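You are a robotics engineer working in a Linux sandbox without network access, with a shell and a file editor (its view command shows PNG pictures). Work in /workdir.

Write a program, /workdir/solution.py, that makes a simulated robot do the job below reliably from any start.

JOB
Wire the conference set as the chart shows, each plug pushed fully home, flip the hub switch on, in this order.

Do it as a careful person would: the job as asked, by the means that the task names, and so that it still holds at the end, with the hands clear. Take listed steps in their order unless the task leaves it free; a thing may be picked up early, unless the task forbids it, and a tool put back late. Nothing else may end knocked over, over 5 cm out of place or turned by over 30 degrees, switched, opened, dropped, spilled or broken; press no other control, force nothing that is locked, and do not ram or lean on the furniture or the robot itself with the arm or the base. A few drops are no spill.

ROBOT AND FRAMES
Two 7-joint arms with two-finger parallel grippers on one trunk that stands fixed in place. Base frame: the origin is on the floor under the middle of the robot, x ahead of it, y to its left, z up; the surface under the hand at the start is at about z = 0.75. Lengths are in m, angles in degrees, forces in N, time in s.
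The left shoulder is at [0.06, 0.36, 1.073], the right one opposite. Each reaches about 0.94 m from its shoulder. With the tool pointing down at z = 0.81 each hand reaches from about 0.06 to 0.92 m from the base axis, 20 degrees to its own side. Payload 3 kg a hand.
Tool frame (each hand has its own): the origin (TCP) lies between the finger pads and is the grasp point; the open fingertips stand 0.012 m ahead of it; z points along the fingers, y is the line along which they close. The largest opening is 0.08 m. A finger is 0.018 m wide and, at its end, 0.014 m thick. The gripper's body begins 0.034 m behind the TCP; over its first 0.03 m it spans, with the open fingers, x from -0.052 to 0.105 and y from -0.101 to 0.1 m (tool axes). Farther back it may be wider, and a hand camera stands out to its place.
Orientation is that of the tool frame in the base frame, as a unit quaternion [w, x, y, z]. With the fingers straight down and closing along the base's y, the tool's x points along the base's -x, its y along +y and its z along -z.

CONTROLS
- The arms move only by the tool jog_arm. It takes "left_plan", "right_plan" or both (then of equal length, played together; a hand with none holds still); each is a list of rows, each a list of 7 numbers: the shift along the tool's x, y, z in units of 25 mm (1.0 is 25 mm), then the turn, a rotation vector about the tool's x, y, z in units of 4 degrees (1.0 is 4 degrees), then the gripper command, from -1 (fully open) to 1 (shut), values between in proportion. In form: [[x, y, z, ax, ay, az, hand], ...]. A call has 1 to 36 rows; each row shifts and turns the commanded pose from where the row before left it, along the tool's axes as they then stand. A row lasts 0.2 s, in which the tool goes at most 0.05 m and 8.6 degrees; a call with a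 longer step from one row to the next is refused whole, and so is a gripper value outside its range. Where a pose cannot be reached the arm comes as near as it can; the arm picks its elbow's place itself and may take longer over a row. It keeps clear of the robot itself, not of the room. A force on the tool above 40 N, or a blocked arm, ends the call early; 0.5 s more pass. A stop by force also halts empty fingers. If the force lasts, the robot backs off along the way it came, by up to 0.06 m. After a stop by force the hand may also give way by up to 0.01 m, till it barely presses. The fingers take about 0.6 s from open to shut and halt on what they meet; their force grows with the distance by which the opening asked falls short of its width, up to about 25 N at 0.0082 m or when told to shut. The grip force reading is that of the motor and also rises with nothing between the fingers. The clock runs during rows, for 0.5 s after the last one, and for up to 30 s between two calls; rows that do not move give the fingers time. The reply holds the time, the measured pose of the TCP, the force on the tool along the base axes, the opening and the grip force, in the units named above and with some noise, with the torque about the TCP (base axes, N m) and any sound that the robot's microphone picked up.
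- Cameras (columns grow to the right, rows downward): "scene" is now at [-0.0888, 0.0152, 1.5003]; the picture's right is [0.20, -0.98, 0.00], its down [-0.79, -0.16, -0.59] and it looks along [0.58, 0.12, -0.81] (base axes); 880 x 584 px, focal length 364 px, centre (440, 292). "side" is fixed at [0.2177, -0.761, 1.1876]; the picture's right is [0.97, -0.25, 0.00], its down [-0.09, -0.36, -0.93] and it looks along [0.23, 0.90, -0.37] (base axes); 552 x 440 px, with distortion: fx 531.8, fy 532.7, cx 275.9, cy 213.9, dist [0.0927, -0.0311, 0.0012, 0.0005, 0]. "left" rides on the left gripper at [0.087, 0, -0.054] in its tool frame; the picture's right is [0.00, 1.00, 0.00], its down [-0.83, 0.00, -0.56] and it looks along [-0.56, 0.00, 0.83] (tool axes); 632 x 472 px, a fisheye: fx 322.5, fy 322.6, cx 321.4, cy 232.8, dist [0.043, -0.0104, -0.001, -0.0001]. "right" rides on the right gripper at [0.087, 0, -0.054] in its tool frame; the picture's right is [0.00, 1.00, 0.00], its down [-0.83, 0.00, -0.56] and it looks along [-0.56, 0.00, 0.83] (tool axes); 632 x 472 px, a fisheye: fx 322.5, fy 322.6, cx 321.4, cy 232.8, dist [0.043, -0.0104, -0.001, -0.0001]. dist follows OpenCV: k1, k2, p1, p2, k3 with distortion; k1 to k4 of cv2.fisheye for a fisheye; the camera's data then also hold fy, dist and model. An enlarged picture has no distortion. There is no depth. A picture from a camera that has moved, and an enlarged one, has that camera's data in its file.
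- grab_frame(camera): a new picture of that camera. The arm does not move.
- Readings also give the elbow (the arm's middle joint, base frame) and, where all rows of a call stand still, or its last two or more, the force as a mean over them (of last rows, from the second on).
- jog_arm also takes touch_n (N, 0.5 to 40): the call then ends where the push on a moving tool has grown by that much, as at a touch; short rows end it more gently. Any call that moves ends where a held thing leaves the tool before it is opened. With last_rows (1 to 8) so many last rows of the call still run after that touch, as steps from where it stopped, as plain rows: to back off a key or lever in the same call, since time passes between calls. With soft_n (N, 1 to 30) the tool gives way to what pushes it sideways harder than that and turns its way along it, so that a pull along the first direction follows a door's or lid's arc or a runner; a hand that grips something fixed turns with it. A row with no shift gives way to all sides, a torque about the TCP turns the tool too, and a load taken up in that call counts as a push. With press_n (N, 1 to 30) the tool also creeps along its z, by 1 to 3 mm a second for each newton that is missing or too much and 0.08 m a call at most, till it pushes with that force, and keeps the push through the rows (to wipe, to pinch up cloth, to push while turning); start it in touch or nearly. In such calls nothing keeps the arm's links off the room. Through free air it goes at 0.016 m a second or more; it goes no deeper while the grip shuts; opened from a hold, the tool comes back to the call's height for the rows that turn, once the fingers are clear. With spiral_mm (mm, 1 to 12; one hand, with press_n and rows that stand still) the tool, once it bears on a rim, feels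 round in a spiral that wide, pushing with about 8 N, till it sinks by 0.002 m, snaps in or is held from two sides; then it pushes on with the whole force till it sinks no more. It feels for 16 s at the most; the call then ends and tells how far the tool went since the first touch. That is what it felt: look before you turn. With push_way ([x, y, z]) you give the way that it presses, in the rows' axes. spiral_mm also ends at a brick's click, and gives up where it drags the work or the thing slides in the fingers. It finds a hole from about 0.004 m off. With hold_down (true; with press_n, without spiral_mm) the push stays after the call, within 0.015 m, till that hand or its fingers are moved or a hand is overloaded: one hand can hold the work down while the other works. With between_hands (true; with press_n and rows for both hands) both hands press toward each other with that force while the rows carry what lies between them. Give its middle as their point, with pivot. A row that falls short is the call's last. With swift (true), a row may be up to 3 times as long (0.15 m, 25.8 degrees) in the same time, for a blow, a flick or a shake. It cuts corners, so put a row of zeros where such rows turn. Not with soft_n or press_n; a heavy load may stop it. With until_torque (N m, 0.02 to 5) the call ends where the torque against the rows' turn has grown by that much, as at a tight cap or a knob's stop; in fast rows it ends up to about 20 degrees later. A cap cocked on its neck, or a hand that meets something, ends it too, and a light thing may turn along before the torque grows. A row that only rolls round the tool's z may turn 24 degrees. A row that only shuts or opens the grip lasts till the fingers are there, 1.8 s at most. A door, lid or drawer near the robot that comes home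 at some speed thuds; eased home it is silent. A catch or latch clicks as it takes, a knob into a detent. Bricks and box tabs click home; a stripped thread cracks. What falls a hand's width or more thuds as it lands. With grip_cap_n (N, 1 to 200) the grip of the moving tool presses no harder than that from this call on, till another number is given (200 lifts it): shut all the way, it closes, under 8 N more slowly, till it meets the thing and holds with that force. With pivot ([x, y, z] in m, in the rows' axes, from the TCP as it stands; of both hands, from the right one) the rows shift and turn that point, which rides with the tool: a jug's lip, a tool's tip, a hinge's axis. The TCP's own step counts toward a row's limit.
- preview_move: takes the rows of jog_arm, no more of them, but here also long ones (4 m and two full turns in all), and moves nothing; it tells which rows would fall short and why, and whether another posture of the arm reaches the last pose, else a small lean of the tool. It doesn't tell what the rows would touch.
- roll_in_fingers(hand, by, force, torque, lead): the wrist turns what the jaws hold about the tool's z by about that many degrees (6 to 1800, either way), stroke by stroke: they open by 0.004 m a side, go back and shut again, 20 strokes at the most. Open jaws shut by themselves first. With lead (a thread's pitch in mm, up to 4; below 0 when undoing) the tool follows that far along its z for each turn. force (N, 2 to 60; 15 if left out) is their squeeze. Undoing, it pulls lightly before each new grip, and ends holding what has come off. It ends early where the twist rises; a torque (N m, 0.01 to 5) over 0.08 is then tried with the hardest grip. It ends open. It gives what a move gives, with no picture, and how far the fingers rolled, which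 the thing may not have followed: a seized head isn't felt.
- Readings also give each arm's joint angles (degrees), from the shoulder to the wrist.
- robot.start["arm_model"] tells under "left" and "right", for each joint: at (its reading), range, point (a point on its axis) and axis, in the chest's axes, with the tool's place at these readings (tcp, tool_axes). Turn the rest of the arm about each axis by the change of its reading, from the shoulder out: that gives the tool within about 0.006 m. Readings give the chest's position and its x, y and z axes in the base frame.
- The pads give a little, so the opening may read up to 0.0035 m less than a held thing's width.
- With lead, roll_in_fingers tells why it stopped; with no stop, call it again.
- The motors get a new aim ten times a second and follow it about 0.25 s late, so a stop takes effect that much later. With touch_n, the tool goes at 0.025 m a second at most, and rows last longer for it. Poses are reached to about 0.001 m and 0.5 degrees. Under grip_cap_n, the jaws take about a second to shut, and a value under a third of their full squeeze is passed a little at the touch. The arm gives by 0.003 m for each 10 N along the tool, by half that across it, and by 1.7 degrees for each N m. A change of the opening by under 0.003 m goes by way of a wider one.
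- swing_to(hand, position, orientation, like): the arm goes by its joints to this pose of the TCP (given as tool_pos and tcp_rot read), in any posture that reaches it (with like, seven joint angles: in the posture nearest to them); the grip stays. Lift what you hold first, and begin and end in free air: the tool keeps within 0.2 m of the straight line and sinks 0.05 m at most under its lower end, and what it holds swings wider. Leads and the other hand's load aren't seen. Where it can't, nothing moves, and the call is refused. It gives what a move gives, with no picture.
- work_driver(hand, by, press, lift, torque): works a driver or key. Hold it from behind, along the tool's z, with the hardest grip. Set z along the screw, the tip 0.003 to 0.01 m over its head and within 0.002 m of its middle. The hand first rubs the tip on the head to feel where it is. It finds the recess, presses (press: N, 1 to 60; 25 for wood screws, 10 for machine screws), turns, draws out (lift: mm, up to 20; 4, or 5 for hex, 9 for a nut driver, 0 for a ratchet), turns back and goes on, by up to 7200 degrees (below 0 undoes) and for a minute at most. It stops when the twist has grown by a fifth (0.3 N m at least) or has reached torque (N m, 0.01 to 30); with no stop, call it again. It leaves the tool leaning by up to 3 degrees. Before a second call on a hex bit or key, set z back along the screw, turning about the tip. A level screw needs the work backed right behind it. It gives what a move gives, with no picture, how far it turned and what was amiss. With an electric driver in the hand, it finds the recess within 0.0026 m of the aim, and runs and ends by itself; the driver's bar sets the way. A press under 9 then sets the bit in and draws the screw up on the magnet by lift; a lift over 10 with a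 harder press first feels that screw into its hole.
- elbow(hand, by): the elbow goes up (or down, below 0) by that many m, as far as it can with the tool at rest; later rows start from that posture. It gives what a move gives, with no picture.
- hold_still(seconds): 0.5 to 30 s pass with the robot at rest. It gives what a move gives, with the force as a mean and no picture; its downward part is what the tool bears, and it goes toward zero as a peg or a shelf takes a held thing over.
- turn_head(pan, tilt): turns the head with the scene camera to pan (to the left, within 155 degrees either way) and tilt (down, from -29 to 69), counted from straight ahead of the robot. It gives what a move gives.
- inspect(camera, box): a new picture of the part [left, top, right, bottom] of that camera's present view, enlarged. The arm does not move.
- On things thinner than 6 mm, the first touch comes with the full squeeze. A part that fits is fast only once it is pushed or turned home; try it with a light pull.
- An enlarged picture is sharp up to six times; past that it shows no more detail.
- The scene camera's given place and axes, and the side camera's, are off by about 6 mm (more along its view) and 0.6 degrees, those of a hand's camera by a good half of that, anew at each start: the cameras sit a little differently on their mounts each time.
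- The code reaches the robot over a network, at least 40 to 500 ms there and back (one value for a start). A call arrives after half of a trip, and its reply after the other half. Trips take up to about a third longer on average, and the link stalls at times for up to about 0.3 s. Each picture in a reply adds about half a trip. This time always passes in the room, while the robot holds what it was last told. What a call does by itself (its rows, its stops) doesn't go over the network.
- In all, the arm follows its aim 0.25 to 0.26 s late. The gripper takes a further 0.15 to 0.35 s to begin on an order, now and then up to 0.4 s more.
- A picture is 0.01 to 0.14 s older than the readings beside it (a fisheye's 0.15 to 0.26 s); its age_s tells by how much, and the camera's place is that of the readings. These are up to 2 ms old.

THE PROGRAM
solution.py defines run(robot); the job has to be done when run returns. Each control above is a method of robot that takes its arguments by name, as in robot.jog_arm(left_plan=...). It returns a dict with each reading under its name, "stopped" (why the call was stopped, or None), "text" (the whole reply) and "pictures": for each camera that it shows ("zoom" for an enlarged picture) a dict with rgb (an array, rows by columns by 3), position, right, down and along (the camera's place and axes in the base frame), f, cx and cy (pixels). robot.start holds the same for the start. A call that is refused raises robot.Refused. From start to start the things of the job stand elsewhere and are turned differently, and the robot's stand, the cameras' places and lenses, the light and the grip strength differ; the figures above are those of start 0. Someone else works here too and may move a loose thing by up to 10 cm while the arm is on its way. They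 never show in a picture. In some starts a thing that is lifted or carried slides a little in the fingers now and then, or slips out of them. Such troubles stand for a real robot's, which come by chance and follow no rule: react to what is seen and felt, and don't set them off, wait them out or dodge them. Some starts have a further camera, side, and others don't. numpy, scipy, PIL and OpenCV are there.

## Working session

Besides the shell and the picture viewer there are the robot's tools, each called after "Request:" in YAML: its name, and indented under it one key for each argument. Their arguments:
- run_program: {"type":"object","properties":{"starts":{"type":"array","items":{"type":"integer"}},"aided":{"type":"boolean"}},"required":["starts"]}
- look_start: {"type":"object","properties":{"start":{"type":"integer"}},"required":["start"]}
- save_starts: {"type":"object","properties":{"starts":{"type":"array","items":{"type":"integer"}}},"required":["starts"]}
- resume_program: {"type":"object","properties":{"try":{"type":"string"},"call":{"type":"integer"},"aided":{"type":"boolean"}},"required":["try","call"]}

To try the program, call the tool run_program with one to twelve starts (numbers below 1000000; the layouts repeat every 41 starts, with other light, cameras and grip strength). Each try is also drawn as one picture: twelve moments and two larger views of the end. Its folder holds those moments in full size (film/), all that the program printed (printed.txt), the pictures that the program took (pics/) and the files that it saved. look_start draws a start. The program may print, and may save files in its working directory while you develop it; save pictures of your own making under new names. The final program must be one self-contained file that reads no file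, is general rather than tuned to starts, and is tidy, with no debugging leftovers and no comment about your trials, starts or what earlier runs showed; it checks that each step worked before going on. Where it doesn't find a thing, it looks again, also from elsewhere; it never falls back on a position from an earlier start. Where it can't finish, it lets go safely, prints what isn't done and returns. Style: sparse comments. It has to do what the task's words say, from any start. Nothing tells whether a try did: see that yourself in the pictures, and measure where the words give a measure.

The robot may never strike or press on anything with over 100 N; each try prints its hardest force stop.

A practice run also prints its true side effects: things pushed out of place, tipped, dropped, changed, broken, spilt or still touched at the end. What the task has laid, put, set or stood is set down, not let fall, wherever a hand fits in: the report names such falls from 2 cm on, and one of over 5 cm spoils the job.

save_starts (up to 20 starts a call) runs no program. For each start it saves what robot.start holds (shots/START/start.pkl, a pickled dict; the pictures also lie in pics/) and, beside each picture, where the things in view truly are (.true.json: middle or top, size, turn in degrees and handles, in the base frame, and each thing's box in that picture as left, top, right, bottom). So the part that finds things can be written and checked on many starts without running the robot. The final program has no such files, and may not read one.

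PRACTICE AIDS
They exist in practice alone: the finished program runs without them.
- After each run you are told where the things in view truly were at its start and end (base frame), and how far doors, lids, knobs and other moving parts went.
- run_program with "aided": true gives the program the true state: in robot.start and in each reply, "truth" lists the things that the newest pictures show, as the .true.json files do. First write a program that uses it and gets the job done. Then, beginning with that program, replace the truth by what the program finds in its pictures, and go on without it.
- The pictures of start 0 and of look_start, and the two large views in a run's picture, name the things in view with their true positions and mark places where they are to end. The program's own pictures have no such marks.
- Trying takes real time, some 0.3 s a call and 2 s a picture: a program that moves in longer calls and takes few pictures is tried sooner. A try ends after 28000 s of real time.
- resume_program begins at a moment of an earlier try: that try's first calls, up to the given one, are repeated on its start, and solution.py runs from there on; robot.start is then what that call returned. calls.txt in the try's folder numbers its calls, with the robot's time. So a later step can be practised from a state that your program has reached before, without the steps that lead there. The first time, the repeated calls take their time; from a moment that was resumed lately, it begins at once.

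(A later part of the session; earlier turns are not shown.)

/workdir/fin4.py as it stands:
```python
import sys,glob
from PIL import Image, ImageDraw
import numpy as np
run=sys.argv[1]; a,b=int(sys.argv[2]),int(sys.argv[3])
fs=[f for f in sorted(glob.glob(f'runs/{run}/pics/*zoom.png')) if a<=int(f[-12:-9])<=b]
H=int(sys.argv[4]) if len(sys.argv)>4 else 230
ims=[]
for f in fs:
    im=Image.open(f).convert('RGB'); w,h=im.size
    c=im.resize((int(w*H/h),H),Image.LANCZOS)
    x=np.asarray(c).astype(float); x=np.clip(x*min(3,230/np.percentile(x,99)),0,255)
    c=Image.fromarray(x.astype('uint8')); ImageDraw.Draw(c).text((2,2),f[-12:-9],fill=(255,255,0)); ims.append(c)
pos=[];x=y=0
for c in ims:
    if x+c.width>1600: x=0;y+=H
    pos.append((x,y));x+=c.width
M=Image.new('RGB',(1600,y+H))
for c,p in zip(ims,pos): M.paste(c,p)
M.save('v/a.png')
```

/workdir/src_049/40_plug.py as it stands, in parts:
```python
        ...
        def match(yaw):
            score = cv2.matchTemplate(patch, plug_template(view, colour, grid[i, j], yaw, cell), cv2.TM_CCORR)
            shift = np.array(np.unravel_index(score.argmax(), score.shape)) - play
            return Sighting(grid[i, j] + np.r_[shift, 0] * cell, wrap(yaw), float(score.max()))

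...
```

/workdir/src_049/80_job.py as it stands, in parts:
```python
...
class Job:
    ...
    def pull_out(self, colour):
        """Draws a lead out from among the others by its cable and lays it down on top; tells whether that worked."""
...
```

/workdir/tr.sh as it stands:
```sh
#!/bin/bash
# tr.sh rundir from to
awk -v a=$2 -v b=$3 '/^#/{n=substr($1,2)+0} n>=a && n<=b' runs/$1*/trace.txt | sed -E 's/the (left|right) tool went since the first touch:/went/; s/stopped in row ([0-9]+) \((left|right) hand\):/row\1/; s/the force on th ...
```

Request:
resume_program:
  try: "049_start66"
  call: 139
  aided: true

```text
start 66: the program ran to its end; ended at 496 s after 121 calls; force stops 0; side effects: none; picture: runs/054_start66/film.png
truly, at the start (base frame, m): black lead middle [0.298, 0.307, 0.752]; black plug middle [0.427, 0.252, 0.756], turned -128.0 degrees; black plug middle [0.382, 0.195, 0.756], turned -128.0 degrees; white lead middle [0.372, -0.201, 0.752]; white plug middle [0.499, -0.144, 0.755], turned -80.0 degrees; white plug middle [0.511, -0.215, 0.755], turned -81.0 degrees; red lead middle [0.377, -0.025, 0.752]; red plug middle [0.477, 0.075, 0.756], turned -60.0 degrees; red plug middle [0.514, 0.013, 0.756], turned -60.0 degrees; blue lead middle [0.398, 0.207, 0.756]; blue plug middle [0.524, 0.26, 0.756], turned -79.0 degrees; blue plug middle [0.538, 0.19, 0.756], turned -79.0 degrees; green lead middle [0.329, -0.395, 0.752]; green plug middle [0.427, -0.294, 0.756], turned -59.0 degrees; green plug middle [0.464, -0.355, 0.756], turned -59.0 degrees; hub switch middle [0.617, -0.041, 0.814], slid to 0.0 (shut 0.0, open 0.012)
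truly, at the end (base frame, m): black lead middle [0.465, 0.247, 0.765]; black plug middle [0.579, 0.403, 0.782], turned -90.0 degrees; black plug middle [0.577, 0.092, 0.782], turned -93.0 degrees; white lead middle [0.238, -0.18, 0.576]; white plug middle [0.322, -0.165, 0.758], turned 118.0 degrees; red lead middle [0.444, 0.103, 0.763]; red plug middle [0.581, 0.185, 0.782], turned -89.0 degrees; red plug middle [0.574, 0.016, 0.782], turned -94.0 degrees; blue lead middle [0.442, -0.089, 0.766]; blue plug middle [0.571, -0.022, 0.782], turned -94.0 degrees; blue plug middle [0.578, -0.17, 0.782], turned -85.0 degrees; green lead middle [0.329, -0.395, 0.752]; green plug middle [0.427, -0.294, 0.756], turned -59.0 degrees; green plug middle [0.464, -0.355, 0.756], turned -59.0 degrees; hub switch middle [0.618, -0.041, 0.814], slid to 0.0 (shut 0.0, open 0.012); table speaker middle [0.637, -0.291, 0.825], turned -91.0 degrees
truly, parts that move: hub switch slides from 0 (shut) to 12 (open) mm: 0 at the start, 0 to 0 on the way, 0 at the end
[('black', 'device'), ('black', 'hub'), ('blue', 'device'), ('blue', 'hub'), ('red', 'device'), ('red', 'hub')]
16:whi- 23:whi- 41:pull-whi-FAIL 45:pull-whi-FAIL REFUSED 47 swing_to it found no way there; nothing moved
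REFUSED 48 swing_to it found no way there; nothing moved
REFUSED 49 swing_to it found no way there; nothing moved
REFUSED 53 swing_to it found no way there; nothing moved
REFUSED 54 swing_to it found no way there; nothing moved
REFUSED 55 swing_to it found no way there; nothing moved
64:whi- 79:whi- 83:pull-whi-FAIL 84:pull-whi-FAIL 96:whi- 111:whi- Not done: white lead at the device, white lead at the hub, green lead at the device, green lead at the hub, hub switch
clock 496.0 calls 115
```

```bash
cd /workdir && ./tr.sh 054_start66 10 84 | grep -v "refused" | cut -c1-190; python fin4.py 054_start66 186 300 260
```

```text
#13 302.2 r make_room [ 500.1 -484.5 1369.8] F [-0.3, 0.9, -0.3] w 0.0302 
#14 306.7 l hover [ 402.5 -174.3 980.1] F [-0.3, -1.1, 0.1] w 0.0297 [130 58 -80 112 46 51 40] e97 [131 60 -81 112 47 52 39]
#15 308.1 l hover [ 403.6 -174.4 844.7] F [0.4, 0.1, -0.1] w 0.0271 [123 65 -66 111 55 39 40] e67 
 > fit_plug white S([ 430.1 -167.1] -7.0 0.30)
 > best_grip white device None
 > pick_up white device None
#17 310.1 l rise [ 403.2 -174.8 980.6] F [0.0, 0.0, -0.5] w 0.0271 
#18 314.6 l rest [ 449.4 366.6 1219.9] F [0.2, -0.5, -0.5] w 0.0271 [ 0 -30 -1 127 0 84 -1] e363 
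#19 316.5 r rest [ 449.9 -333.6 1220.4] F [-0.7, -0.8, 0.7] w 0.0302 [ 1 -30 2 127 1 84 3] e-358 
 > bench 20 plugged 6 empty 6 [0, 1, 0, 0, 2]
 > best_grip white hub Grip(r [ 415. -173.] yaw 6 p0 roll 0 style (False, 0, 0) hold [-18. 0. 7.3])
#21 319.9 r hover [ 414.6 -173.4 979.9] F [-0.4, 0.4, 0.3] w 0.0302 [ 28 -18 0 153 0 45 22] e-368 [ 28 -18 0 153 0 45 22]
#22 321.3 r hover [ 413.5 -173.2 842.3] F [0.5, -0.5, 0.1] w 0.0271 [ 28 4 0 156 0 20 22] e-309 
 > fit_plug white S([ 423.8 -169.5] 7.0 0.33)
 > best_grip white hub None
 > pick_up white hub None
#24 323.4 r rise [ 413.5 -172.8 980.1] F [0.3, -0.6, -0.5] w 0.0271 
#25 325.1 r rest [ 450. -334.4 1220. ] F [0.1, -0.1, -0.5] w 0.0271 [ 1 -30 2 127 1 84 3] e-354 
 > bench 26 plugged 6 empty 6 [0, 1, 0, 0, 2]
 > best_tow white Tow(l [(328, -184, 762, 5), (292, -171, 888, 5), (332, -87, 1263, 5), (490, 291, 1223, -15), (389, -87, 810, -15)])
#27 329.1 r make_room [ 499.8 -484. 1370. ] F [0.1, 0.8, 0.1] w 0.0271 
#28 331.8 l hover [ 328. -184.2 979.3] F [0.8, -0.2, 0.6] w 0.0271 [ 25 20 42 112 -17 54 80] e237 [ 24 21 43 112 -17 54 81]
#29 333.2 l hover [ 328.4 -185.2 842.8] F [0.0, 0.0, -0.4] w 0.0141 [ 32 34 33 113 -28 40 87] e197 
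 > fit_cable white S([ 327.7 -182.3] -177.6 0.72)
#31 335.2 l set_fingers [ 327.8 -182.7 778.2] F [-0.9, -0.4, -0.3] w 0.0141 
#32 338.6 l set_fingers [ 327.3 -181.7 762.3] F [-0.8, -0.2, 0.2] w 0.014 touch
#33 339.4 l set_fingers [ 327.3 -181.8 762.3] F [0.3, 0.9, 0.5] w 0.0141 
#34 340.6 l pull_out [ 327.3 -181.8 762.3] F [0.3, -0.8, -0.3] w 0.0023 
#35 348.4 l pull_out [ 296.6 -161.9 933.2] F [0.0, 0.9, -1.1] w 0.0023 
#36 356.2 l pull_out [ 314.3 -124.1 1105.6] F [-0.3, 0.5, -0.1] w 0.0024 
#37 357.9 l pull_out [ 316.5 -120. 1120.5] F [0.2, -0.1, -1.7] w 0.0024 touch
#38 365.7 l pull_out [ 323.1 -156.3 943.9] F [0.4, -0.7, -1.0] w 0.0024 
#39 371.7 l pull_out [ 326.7 -182.9 811.8] F [-1.5, 0.1, 0.3] w 0.0024 
#40 373.3 l pull_out [ 327.2 -182.9 811.9] F [-0.9, 0.2, 0.5] w 0.0699 
#41 374.3 l release [ 327.2 -183.1 841.7] F [-0.2, -1.3, -0.1] w 0.0699 
 > pull_out white False
#42 375.5 l rise [ 327.6 -182.6 980.1] F [-0.5, 0.1, -0.3] w 0.0699 
#43 378.1 l rest [ 450.3 366.9 1219.9] F [0.6, -0.4, -0.1] w 0.0699 [ 0 -30 -1 127 0 84 -1] e363 
#44 380.0 r rest [ 450.2 -333.6 1220. ] F [0.0, 0.6, 0.1] w 0.0271 [ 1 -30 2 127 1 84 3] e-356 
 > bench 45 plugged 6 empty 6 [0, 1, 0, 0, 2]
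 > best_tow white None
 > pull_out white False
 > bench 46 plugged 6 empty 6 [0, 1, 0, 0, 2]
 > best_grip white device Grip(l [ 307. -176.] yaw 5 p25 roll 0 style (False, 25, 0) hold [-30. 0. 9.5])
#47 385.2 r make_room [ 500.1 -483.5 1370. ] F [-0.1, -0.1, 0.7] w 0.0271 
#48 387.5 l hover [ 378. 95.3 1100.3] F [0.5, -0.4, 0.0] w 0.0699 [ 47 -30 -4 146 -14 56 53] e427 [ 73 14 -43 123 22 68 23]
#49 389.0 l hover [ 342.3 -40.7 1039.4] F [0.6, 0.4, -0.6] w 0.0699 [ 66 -11 -7 139 -25 47 79] e348 [ 96 14 -44 133 16 54 50]
#50 390.5 l hover [ 307.6 -175.5 979.3] F [-0.2, 0.4, -1.1] w 0.0699 [ 70 12 0 120 -34 47 98] e225 
#51 391.9 l hover [ 306.6 -175.4 843.7] F [0.3, -0.1, 0.1] w 0.0271 [ 73 26 -5 121 -43 33 110] e158 
 > fit_plug white S([ 336.2 -171.3] 6.0 0.45)
 > best_grip white device Grip(l [ 320. -173.] yaw 6 p25 roll 0 style (False, 25, 0) hold [-30. 0. 9.5])
#53 394.6 l rise [ 306. -176.4 979.5] F [0.2, 0.3, -0.6] w 0.0271 
#54 397.1 l hover [ 313.3 -174.1 979.9] F [-0.6, -0.3, -0.4] w 0.0271 [124 20 -57 122 -12 41 84] e198 [107 35 -43 120 6 50 72]
#55 398.6 l hover [ 316.4 -173.6 980.1] F [-0.5, 0.7, 0.6] w 0.0271 [139 35 -74 121 14 42 66] e166 [134 39 -71 120 17 47 65]
#56 399.4 l hover [ 320. -173.5 980. ] F [-0.2, -0.5, -0.5] w 0.0271 [138 35 -74 121 14 42 66] e164 
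#57 400.9 l hover [ 319.4 -172.8 844.7] F [-0.2, -0.3, -0.3] w 0.0271 [124 46 -55 122 24 28 65] e109 
#58 402.7 l set_fingers [ 320.2 -173.2 780.6] F [-0.2, 0.9, 0.6] w 0.0271 
#59 404.9 l set_fingers [ 320.6 -172.8 765.6] F [-0.3, -0.2, 0.1] w 0.0271 
#60 406.1 l pick_up [ 320.7 -172.8 765.6] F [0.1, 0.6, -0.1] w 0.0092 
#61 407.1 l release [ 320.6 -172.8 765.6] F [0.1, 0.3, 0.8] w 0.0271 
#62 408.3 l release [ 320.6 -172.9 785.5] F [0.2, 0.2, 0.1] w 0.0271 
#63 409.5 l release [ 320.5 -173. 785.5] F [0.4, 0.5, -0.3] w 0.0553 
#64 410.5 l release [ 319.9 -172.8 816.5] F [0.3, 1.4, -0.8] w 0.0553 
 > pick_up white device None
#65 411.9 l rise [ 320.7 -174. 980.3] F [-0.4, -0.8, -0.3] w 0.0553 
#66 416.6 l rest [ 449.9 366.4 1220.4] F [0.0, 0.1, 0.4] w 0.0553 [ 0 -30 -1 127 0 84 -1] e363 
#67 418.5 r rest [ 449.5 -333.8 1219.9] F [-0.3, 0.1, -1.4] w 0.0271 [ 1 -30 2 127 1 84 3] e-360 
 > bench 68 plugged 6 empty 6 [0, 1, 0, 0, 2]
 > best_grip white hub Grip(l [ 319. -173.] yaw 4 p0 roll 0 style (False, 0, 0) hold [-18. 0. 7.3])
#69 422.4 r make_room [ 499.9 -483.9 1369.9] F [0.3, 0.4, -0.9] w 0.0271 
#70 425.1 l hover [ 318.1 -173.3 979.9] F [-0.1, 0.1, -0.2] w 0.0553 [ 62 13 2 115 -1 52 69] e225 [ 64 13 0 115 0 51 68]
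#71 426.5 l hover [ 317.5 -172.3 843. ] F [-0.7, -0.1, 0.8] w 0.0275 [ 62 27 2 118 -2 35 70] e169 
 > fit_plug white S([ 329.8 -168.4] 9.0 0.40)
 > best_grip white hub Grip(l [ 326. -169.] yaw 9 p0 roll 0 style (False, 0, 0) hold [-18. 0. 7.3])
#73 429.4 l set_fingers [ 325.9 -169.4 777.8] F [0.7, 0.1, 1.3] w 0.0275 
#74 431.6 l set_fingers [ 324.9 -169.2 763.3] F [0.5, 0.5, -0.2] w 0.0275 
#75 432.8 l pick_up [ 324.9 -169.2 763.6] F [0.4, 0.1, 0.2] w 0.0094 
#76 434.0 l release [ 325. -169.2 763.5] F [0.0, -0.2, 0.4] w 0.0273 
#77 435.2 l release [ 325.9 -168.8 783.7] F [0.5, 0.6, -0.5] w 0.0273 
#78 436.4 l release [ 325.9 -168.8 783.7] F [0.0, -0.2, -0.3] w 0.0551 
#79 437.4 l release [ 325.5 -168.9 813.5] F [0.3, 0.3, -0.6] w 0.0551 
 > pick_up white hub None
#80 438.9 l rise [ 324.4 -169.4 979.9] F [-0.3, -0.8, -0.3] w 0.0551 
#81 441.6 l rest [ 449.4 366.7 1220. ] F [-0.7, 0.8, -0.1] w 0.0551 [ 0 -30 -1 127 0 84 -1] e363 
#82 443.5 r rest [ 450.2 -333.5 1220.2] F [-0.5, -0.3, 0.8] w 0.0271 [ 1 -30 2 127 1 84 3] e-354 
 > bench 83 plugged 6 empty 6 [0, 1, 0, 0, 2]
 > best_tow white None
 > pull_out white False
 > bench 84 plugged 6 empty 6 [0, 1, 0, 0, 2]
 > best_tow white None
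 > pull_out white False
 > bench 85 plugged 6 empty 6 [0, 1, 0, 0, 2]
 > best_grip white device Grip(l [ 319. -170.] yaw 7 p0 roll 0 style (True, 0, 0) hold [-18. 0. 7.3])
```

View /workdir/v/a.png

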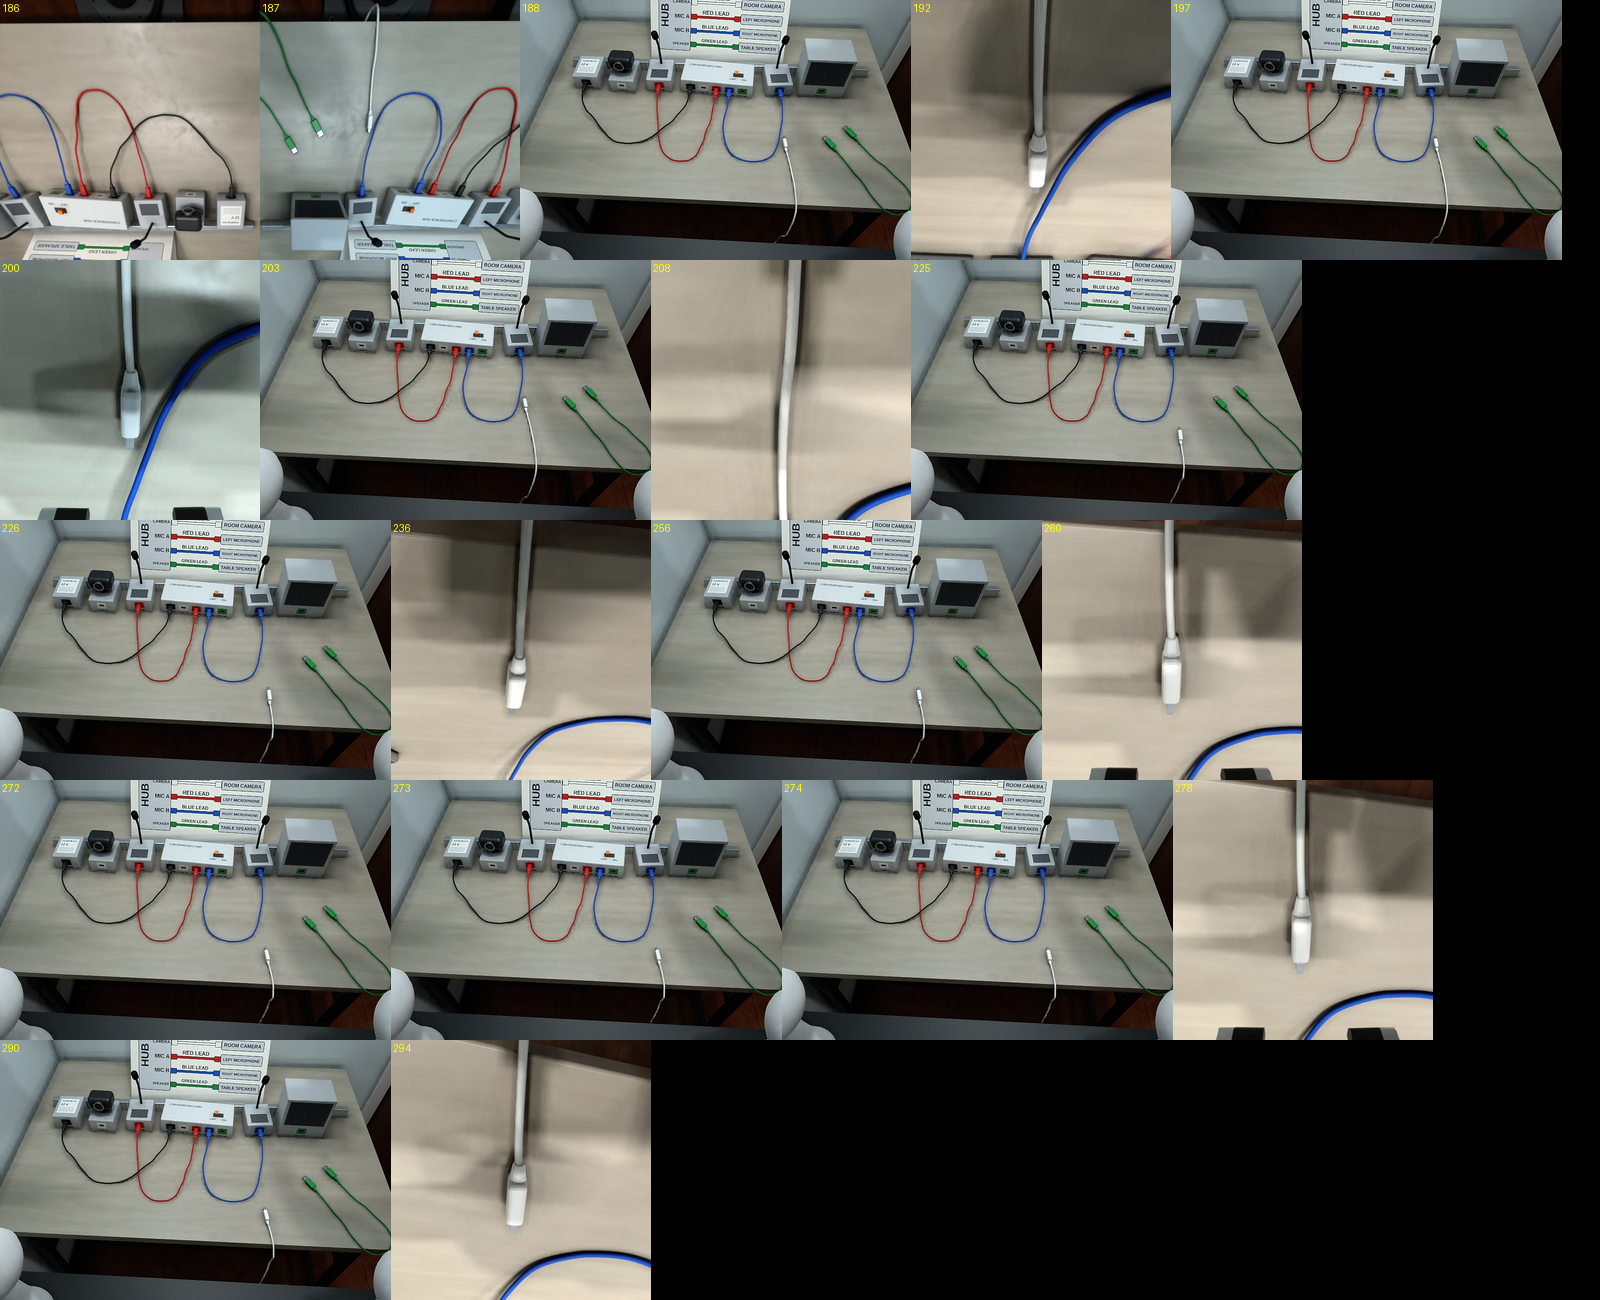

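```bash
cd /workdir && echo "tows:" $(cat runs/03[5-9]_*/trace.txt runs/04*/trace.txt | grep -c "> pull_out") "failed:" $(cat runs/03[5-9]_*/trace.txt runs/04*/trace.txt | grep -c "> pull_out.*False"); grep -E "^#.* (pull_out|hoist) .*(touch|left the)" runs/03[5-9]_*/trace.txt runs/04*/trace.txt | cut -c6-150; python - <<'E'
import glob,re
for f in sorted(glob.glob('runs/03[5-9]_*/trace.txt')+glob.glob('runs/04*/trace.txt')):
    w=None
    for l in open(f):
        if '> best_grip' in l: w=None
        m=re.match(r'#(\d+) .* pick_up .* w ([\d.]+)',l)
        if m and w is None: w=float(m[2]);n=m[1]
        m=re.match(r'\s+> pick_up (\w+).* None',l)
        if m and w is not None: print(f[5:17],n,m[1],w,end=' | ')
E
```

```text
tows: 171 failed: 13
036_start100/trace.txt:#151 299.4 l pull_out [421.7 -15.5 775.1] F [2.1, -0.6, -1.1] w 0.0025   touch
036_start100/trace.txt:#167 326.9 l pull_out [397.2 -13.7 769.5] F [3.0, -0.9, 0.2] w 0.0026   touch
036_start100/trace.txt:#198 388.0 r pull_out [349.4  35.2 779.6] F [2.7, -1.3, -0.2] w 0.0027   touch
036_start100 303 white 0.0269 | 036_start84/ 180 blue 0.019 | 036_start84/ 190 blue 0.019 | 040_start133 189 white 0.0096 | 040_start133 219 white 0.0177 | 040_start133 232 white 0.0182 | 
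```

```bash
cd /workdir && cat build.sh && ls src && cat src/72_tow.py
```

```text
#!/bin/sh
# build.sh final | build.sh dev [extra.py]
cd /workdir
if [ "$1" = final ]; then cat src/[0-9]*.py > solution.py; else cat src/[0-9]*.py src/rec.py $2 > solution.py; fi
python -c "import solution"
10_base.py
20_mount.py
30_socket.py
35_block.py
40_plug.py
45_joints.py
50_arm.py
60_bench.py
65_trace.py
70_plan.py
72_tow.py
75_switch.py
80_job.py
base0.py
e1.py
e2.py
e3.py
e4.py
e5.py
rec.py
x1.py
x10.py
x11.py
x2.py
x3.py
x4.py
x5.py
x6.py
x7.py
x8.py
x9.py
CABLE_OPENING = 14 * MM
# Where a lowered plug comes to lie, from the place where it first touches the table.
LANDING = box_corners((-0.055, -0.04, -0.025), (-0.01, 0.01), [0])


def fit_cable(view, colour, guess):
    """Refines the place and heading of a stretch of cable."""
    grid = level_grid(guess.point, 0, 0.045, 0.045, MM)
    share = lead_shares(view, grid, MM)[colour]
    ridge, found = np.r_[-1, -1, 0, 0, 0, 2, 2, 2, 0, 0, 0, -1, -1] / 6, []
    for yaw in guess.yaw + np.arange(-24, 25, 3):
        strip = level_grid(guess.point, yaw, 0.012, 0.02, MM)
        scores = ndimage.correlate1d(on_grid(share, grid, strip).mean(0), ridge)
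        found.append(Sighting(strip[len(strip) // 2, scores.argmax()], yaw, scores.max()))
    return max(found, key=lambda cable: cable.score)


def cable_grips(bench, colour, tried):
    """For each free stretch: cost, place with its heading toward the plug that would hang lowest, and that drop."""
    line, whole = bench.lines[colour], len(bench.open_ends(colour)) == 2
    others = [points for other, points in bench.lines.items() if other != colour]
    # Plugs that lie too close for a finger between them would land so again if they hung level.
    plugs = [plug.point for plug in bench.loose[colour]]
    stagger = 0.075 if len(plugs) == 2 and np.linalg.norm(plugs[0] - plugs[1]) < 0.045 else 0
    # What isn't seen of a lead lies beyond the end that shows no plug.
    unseen = np.full(2, max(LEAD_LENGTH - len(line) * TRACE_STEP, 0) / 2)
    if whole and len(plugs) == 1:
        unseen *= 2 * np.linalg.norm(line[[0, -1]] - plugs[0], axis=1).argsort()
    for i in range(12, len(line) - 12, 2):
        near, far = np.array([i, len(line) - i]) * TRACE_STEP + unseen
        yaw = bearing(line[i - 2] - line[i + 2])
        along, aside, _ = np.abs((np.vstack(others + [line[:i - 10], line[i + 10:]]) - line[i]) @ frame(yaw)).T
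        gap = np.maximum(along - 9 * MM, aside - CABLE_OPENING / 2 - 14 * MM).min()
        seen = on_grid(bench.shares[colour], bench.grid, line[i - 1:i + 2]).min() > 0.2
        if gap > 0 and seen and (whole or i * TRACE_STEP < 0.2):
            uneven = abs(near - far) - stagger
            cost = 12 * (max(uneven, -6 * uneven) if whole else near) + 4 * ramp(gap, 9 * MM, 0)
            cost += 3 * sum(np.linalg.norm((place - line[i])[:2]) < 0.025 for place in tried)
            yield cost, Sighting(line[i], yaw + 180 * (whole and far > near), 1.0), max(near, far * whole)


def lay_path(table, spot, way, long, short):
    """Down and back from over a spot with both strands taut, so that they lie straight and drop off the fingers."""
    spot, back = at_height(spot, table + 0.018), -heading(way)
    arc = [spot + (long - short + (short - 0.02) * np.sin(angle)) * back + short * np.cos(angle) * UP
           for angle in np.linspace(0, np.arccos(0.042 / short), 6)]
    return [spot + (long + 0.035) * UP, spot + (long + 0.005) * UP] + arc


def tether(bench, colour, point, hang):
    """The point, drawn toward a lead's seated plug till the cable from there to the hand is slack."""
    for end in set(ENDS) - set(bench.open_ends(colour)):
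        out = point - bench.socket(colour, end).point + [0.04, 0, 0]
        radius = np.sqrt(max((LEAD_LENGTH - 0.06 - hang) ** 2 - out[2] ** 2, 0.1 ** 2))
        point = point - at_height(out, 0) * max(1 - radius / np.hypot(*out[:2]), 0)
    return point


def lay_spots(bench, colour, landing, ways):
    """For each heading, costs and places for laying a lead down with room where its plugs may land (from the place)."""
    wanted = np.mean([(bench.socket(colour, end) or bench.hub).point[1] for end in bench.open_ends(colour)])
    options = box_corners(np.arange(0.37, 0.511, 0.02), bench.middle + np.arange(-0.4, 0.391, 0.015), ways)
    spots, turns = options * [1, 1, 0] + TABLE * UP, options[:, 2]
    points = spots[:, None] + landing @ Rotation.from_rotvec(np.outer(-turns, UP), degrees=True).as_matrix()
    crowd, ahead = crowding(bench, KINDS.keys() - {colour}, points), points[..., 0]
    costs = 4 * (crowd.mean(1) + crowd.max(1)) + 3 * np.abs(points[..., 1].mean(1) - wanted) + np.abs(turns) / 45
    costs += 5 * ramp(ahead.min(1), 0.44, 0.3) ** 2 + 3 * ramp(ahead.max(1) + np.abs(turns) * MM, 0.51, 0.56)
    costs += 10 * ramp(np.abs(points[..., 1] - bench.middle).max(1), 0.38, 0.42)
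    order = [i for i in costs.argsort() if ahead[i].min() > 0.3]
    return {way: [(costs[i], spots[i]) for i in order if turns[i] == way][:60] for way in ways}


def has_room(bench, arm, place, yaw):
    return (CRAMPED < stretch(arm, place, yaw, 0) < REACH
            and clearance(bench, place, tool_axes(yaw), CABLE_OPENING) > 4 * MM)


def clears_trunk(arm, place):
    """An arm that reaches across close before the trunk can't get down to the table."""
    return -arm.sign * bearing(place - arm.shoulder) < 72.5


def draw_path(bench, arm, colour, place, axes, hang, above):
    """Up and away from the plugs, so that they slide out from under other leads, but never past the table's edge."""
    line, whole = bench.lines[colour], len(bench.open_ends(colour)) == 2
    hanging = line if whole else line[:int(hang / TRACE_STEP)]
    away = 0.2 * hang * heading(bearing(place - hanging.mean(0)))
    path = [(place, axes)]
    for share, margin, z in ((0.3, 0.04, place[2] + 0.3 * hang), (0.9, 0.08, above[2] + 0.04 * whole)):
        point = at_height(place + away + [0, share * np.clip(above[1] - place[1], -hang / 3, hang / 3), 0], z)
        point[0] = np.clip(point[0], FRONT_EDGE + margin, 0.47)
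        while stretch(arm, point, 0, 0) < CRAMPED:
            point[0] += 0.01
        path.append((backed_off(bench, tether(bench, colour, point, hang), axes), axes))
    return path


def tows(bench, arm, colour, cable, hang, yaw):
    """Cost and tow for each heading in which a hand that takes the cable so can lay the lead down."""
    place = at_height(cable.point, arm.table + tip_depth(0))
    if not (has_room(bench, arm, place, yaw) and clears_trunk(arm, place)):
        return
    facing, ahead, short, landing = cable.yaw, 0.03, hang, LANDING
    if len(bench.open_ends(colour)) == 2:
        side = np.copysign(1, (place - bench.lines[colour].mean(0)) @ heading(cable.yaw + 90))
        facing, ahead, short = cable.yaw - 90 * side, 0, np.clip(LEAD_LENGTH - hang, 0.06, hang)
        lag = hang - short
        shifts = (0, 0.033 - 0.14 * lag), (lag, -0.03 - 0.1 * lag), (lag, -0.042 - 0.45 * lag)
        landing = np.vstack([LANDING + [-back, left * side, 0] for back, left in shifts])
    ways = [way for way in range(-90, 91, 15) if abs(yaw + wrap(way - facing)) < 150]
    for way, spots in lay_spots(bench, colour, landing, ways).items():
        turned = yaw + wrap(way - facing)
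        axes = tool_axes(turned)
        for cost, spot in spots:
            above, *lay = lay_path(arm.table, spot - ahead * heading(way), way, hang, short)
            if (bench.on_table(lay[-1] + [0.025, 0, 0]) and np.allclose(tether(bench, colour, above, hang), above)
                    and all(has_room(bench, arm, point, turned) for point in (lay[-1], lay[1], above))):
                draw = draw_path(bench, arm, colour, place, tool_axes(yaw), hang, above) + [(above, axes)]
                yield cost + abs(turned - yaw) / 90, Tow(arm, cable, draw, [(point, axes) for point in lay])
                break


def best_tow(bench, arms, colour, tried):
    best, least = None, np.inf
    for grip_cost, cable, hang in sorted(cable_grips(bench, colour, tried), key=lambda option: option[0]):
        options = [(grip_cost + cost, tow) for arm, turn in product(arms, (0, 180)) if grip_cost < least - 1.5
                   for cost, tow in tows(bench, arm, colour, cable, hang, wrap(cable.yaw + turn))]
        for cost, tow in sorted(options, key=lambda option: option[0]):
            if cost < least - 0.5:
                strain, posture = tow.arm.linkage.easiest_posture(from_above(tow.draw + tow.lay), bench.wall)
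                if cost + strain < least:
                    best, least = tow._replace(posture=posture), cost + strain
    return best


def hoist_paths(bench, grip):
    """Paths that lift a lead clear of the others by a held plug, and that lower it into a loop on top of them."""
    arm, axes = grip.arm, tool_axes(0, grip.pitch)
    goal, top = (grip.socket or bench.hub).point[1], LEAD_LENGTH + 0.03
    spots = lay_spots(bench, grip.colour, np.vstack([LANDING + [0, left, 0] for left in (-0.02, 0.02)]), [0])[0]
    spot = at_height(min(spots, key=lambda option: option[0] + 5 * (abs(option[1][1] - goal) < 0.06))[1], arm.table)
    side = np.copysign(1, goal - spot[1])
    draw = [np.array([0.44, arm.aim[1], arm.table + top / 2]), spot + [0.05, 0, top]]
    lay = spot + [(0.05, 0, top - 0.04), (-0.08, 0, top - 0.19), (-0.08, 0.09 * side, top - 0.3),
                  (0, 0.11 * side, 0.08)]
    return [[(backed_off(bench, np.maximum(point, [0.39, -1, 0]), axes), axes) for point in path]
            for path in (draw, lay)]
```

```bash
cd /workdir && diff -r src src_049 | head -100; wc -l src/*.py
```

```text
diff -r src/72_tow.py src_049/72_tow.py
25,28d24
<     # What isn't seen of a lead lies beyond the end that shows no plug.
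<     unseen = np.full(2, max(LEAD_LENGTH - len(line) * TRACE_STEP, 0) / 2)
<     if whole and len(plugs) == 1:
<         unseen *= 2 * np.linalg.norm(line[[0, -1]] - plugs[0], axis=1).argsort()
30,31c26
<         near, far = np.array([i, len(line) - i]) * TRACE_STEP + unseen
<         yaw = bearing(line[i - 2] - line[i + 2])
---
>         near, far, yaw = i * TRACE_STEP, (len(line) - i) * TRACE_STEP, bearing(line[i - 2] - line[i + 2])
35c30
<         if gap > 0 and seen and (whole or i * TRACE_STEP < 0.2):
---
>         if gap > 0 and seen and (whole or near < 0.2):
39c34,35
<             yield cost, Sighting(line[i], yaw + 180 * (whole and far > near), 1.0), max(near, far * whole)
---
>             hang = (max(near, far) if whole else near) + max(LEAD_LENGTH - near - far, 0) / 2
>             yield cost, Sighting(line[i], yaw + 180 * (whole and far > near), 1.0), hang
85,86c81,82
<     line, whole = bench.lines[colour], len(bench.open_ends(colour)) == 2
<     hanging = line if whole else line[:int(hang / TRACE_STEP)]
---
>     line = bench.lines[colour]
>     hanging = line if len(bench.open_ends(colour)) == 2 else line[:int(hang / TRACE_STEP)]
89,91c85,87
<     for share, margin, z in ((0.3, 0.04, place[2] + 0.3 * hang), (0.9, 0.08, above[2] + 0.04 * whole)):
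<         point = at_height(place + away + [0, share * np.clip(above[1] - place[1], -hang / 3, hang / 3), 0], z)
<         point[0] = np.clip(point[0], FRONT_EDGE + margin, 0.47)
---
>     for share, nearest in ((0.3, FRONT_EDGE + 0.04), (0.9, FRONT_EDGE + 0.08)):
>         point = place + away + share * np.array([0, np.clip(above[1] - place[1], -hang / 3, hang / 3), hang])
>         point[0] = np.clip(point[0], nearest, 0.47)
Only in src: x11.py
   146 src/10_base.py
    43 src/20_mount.py
    94 src/30_socket.py
    41 src/35_block.py
   144 src/40_plug.py
    67 src/45_joints.py
   133 src/50_arm.py
   160 src/60_bench.py
    75 src/65_trace.py
   312 src/70_plan.py
   149 src/72_tow.py
    13 src/75_switch.py
   483 src/80_job.py
    59 src/base0.py
    25 src/e1.py
    29 src/e2.py
    66 src/e3.py
    95 src/e4.py
    50 src/e5.py
    74 src/rec.py
     1 src/x1.py
    25 src/x10.py
    19 src/x11.py
    17 src/x2.py
     7 src/x3.py
    28 src/x4.py
    26 src/x5.py
    18 src/x6.py
    12 src/x7.py
    37 src/x8.py
     5 src/x9.py
  2453 total
```

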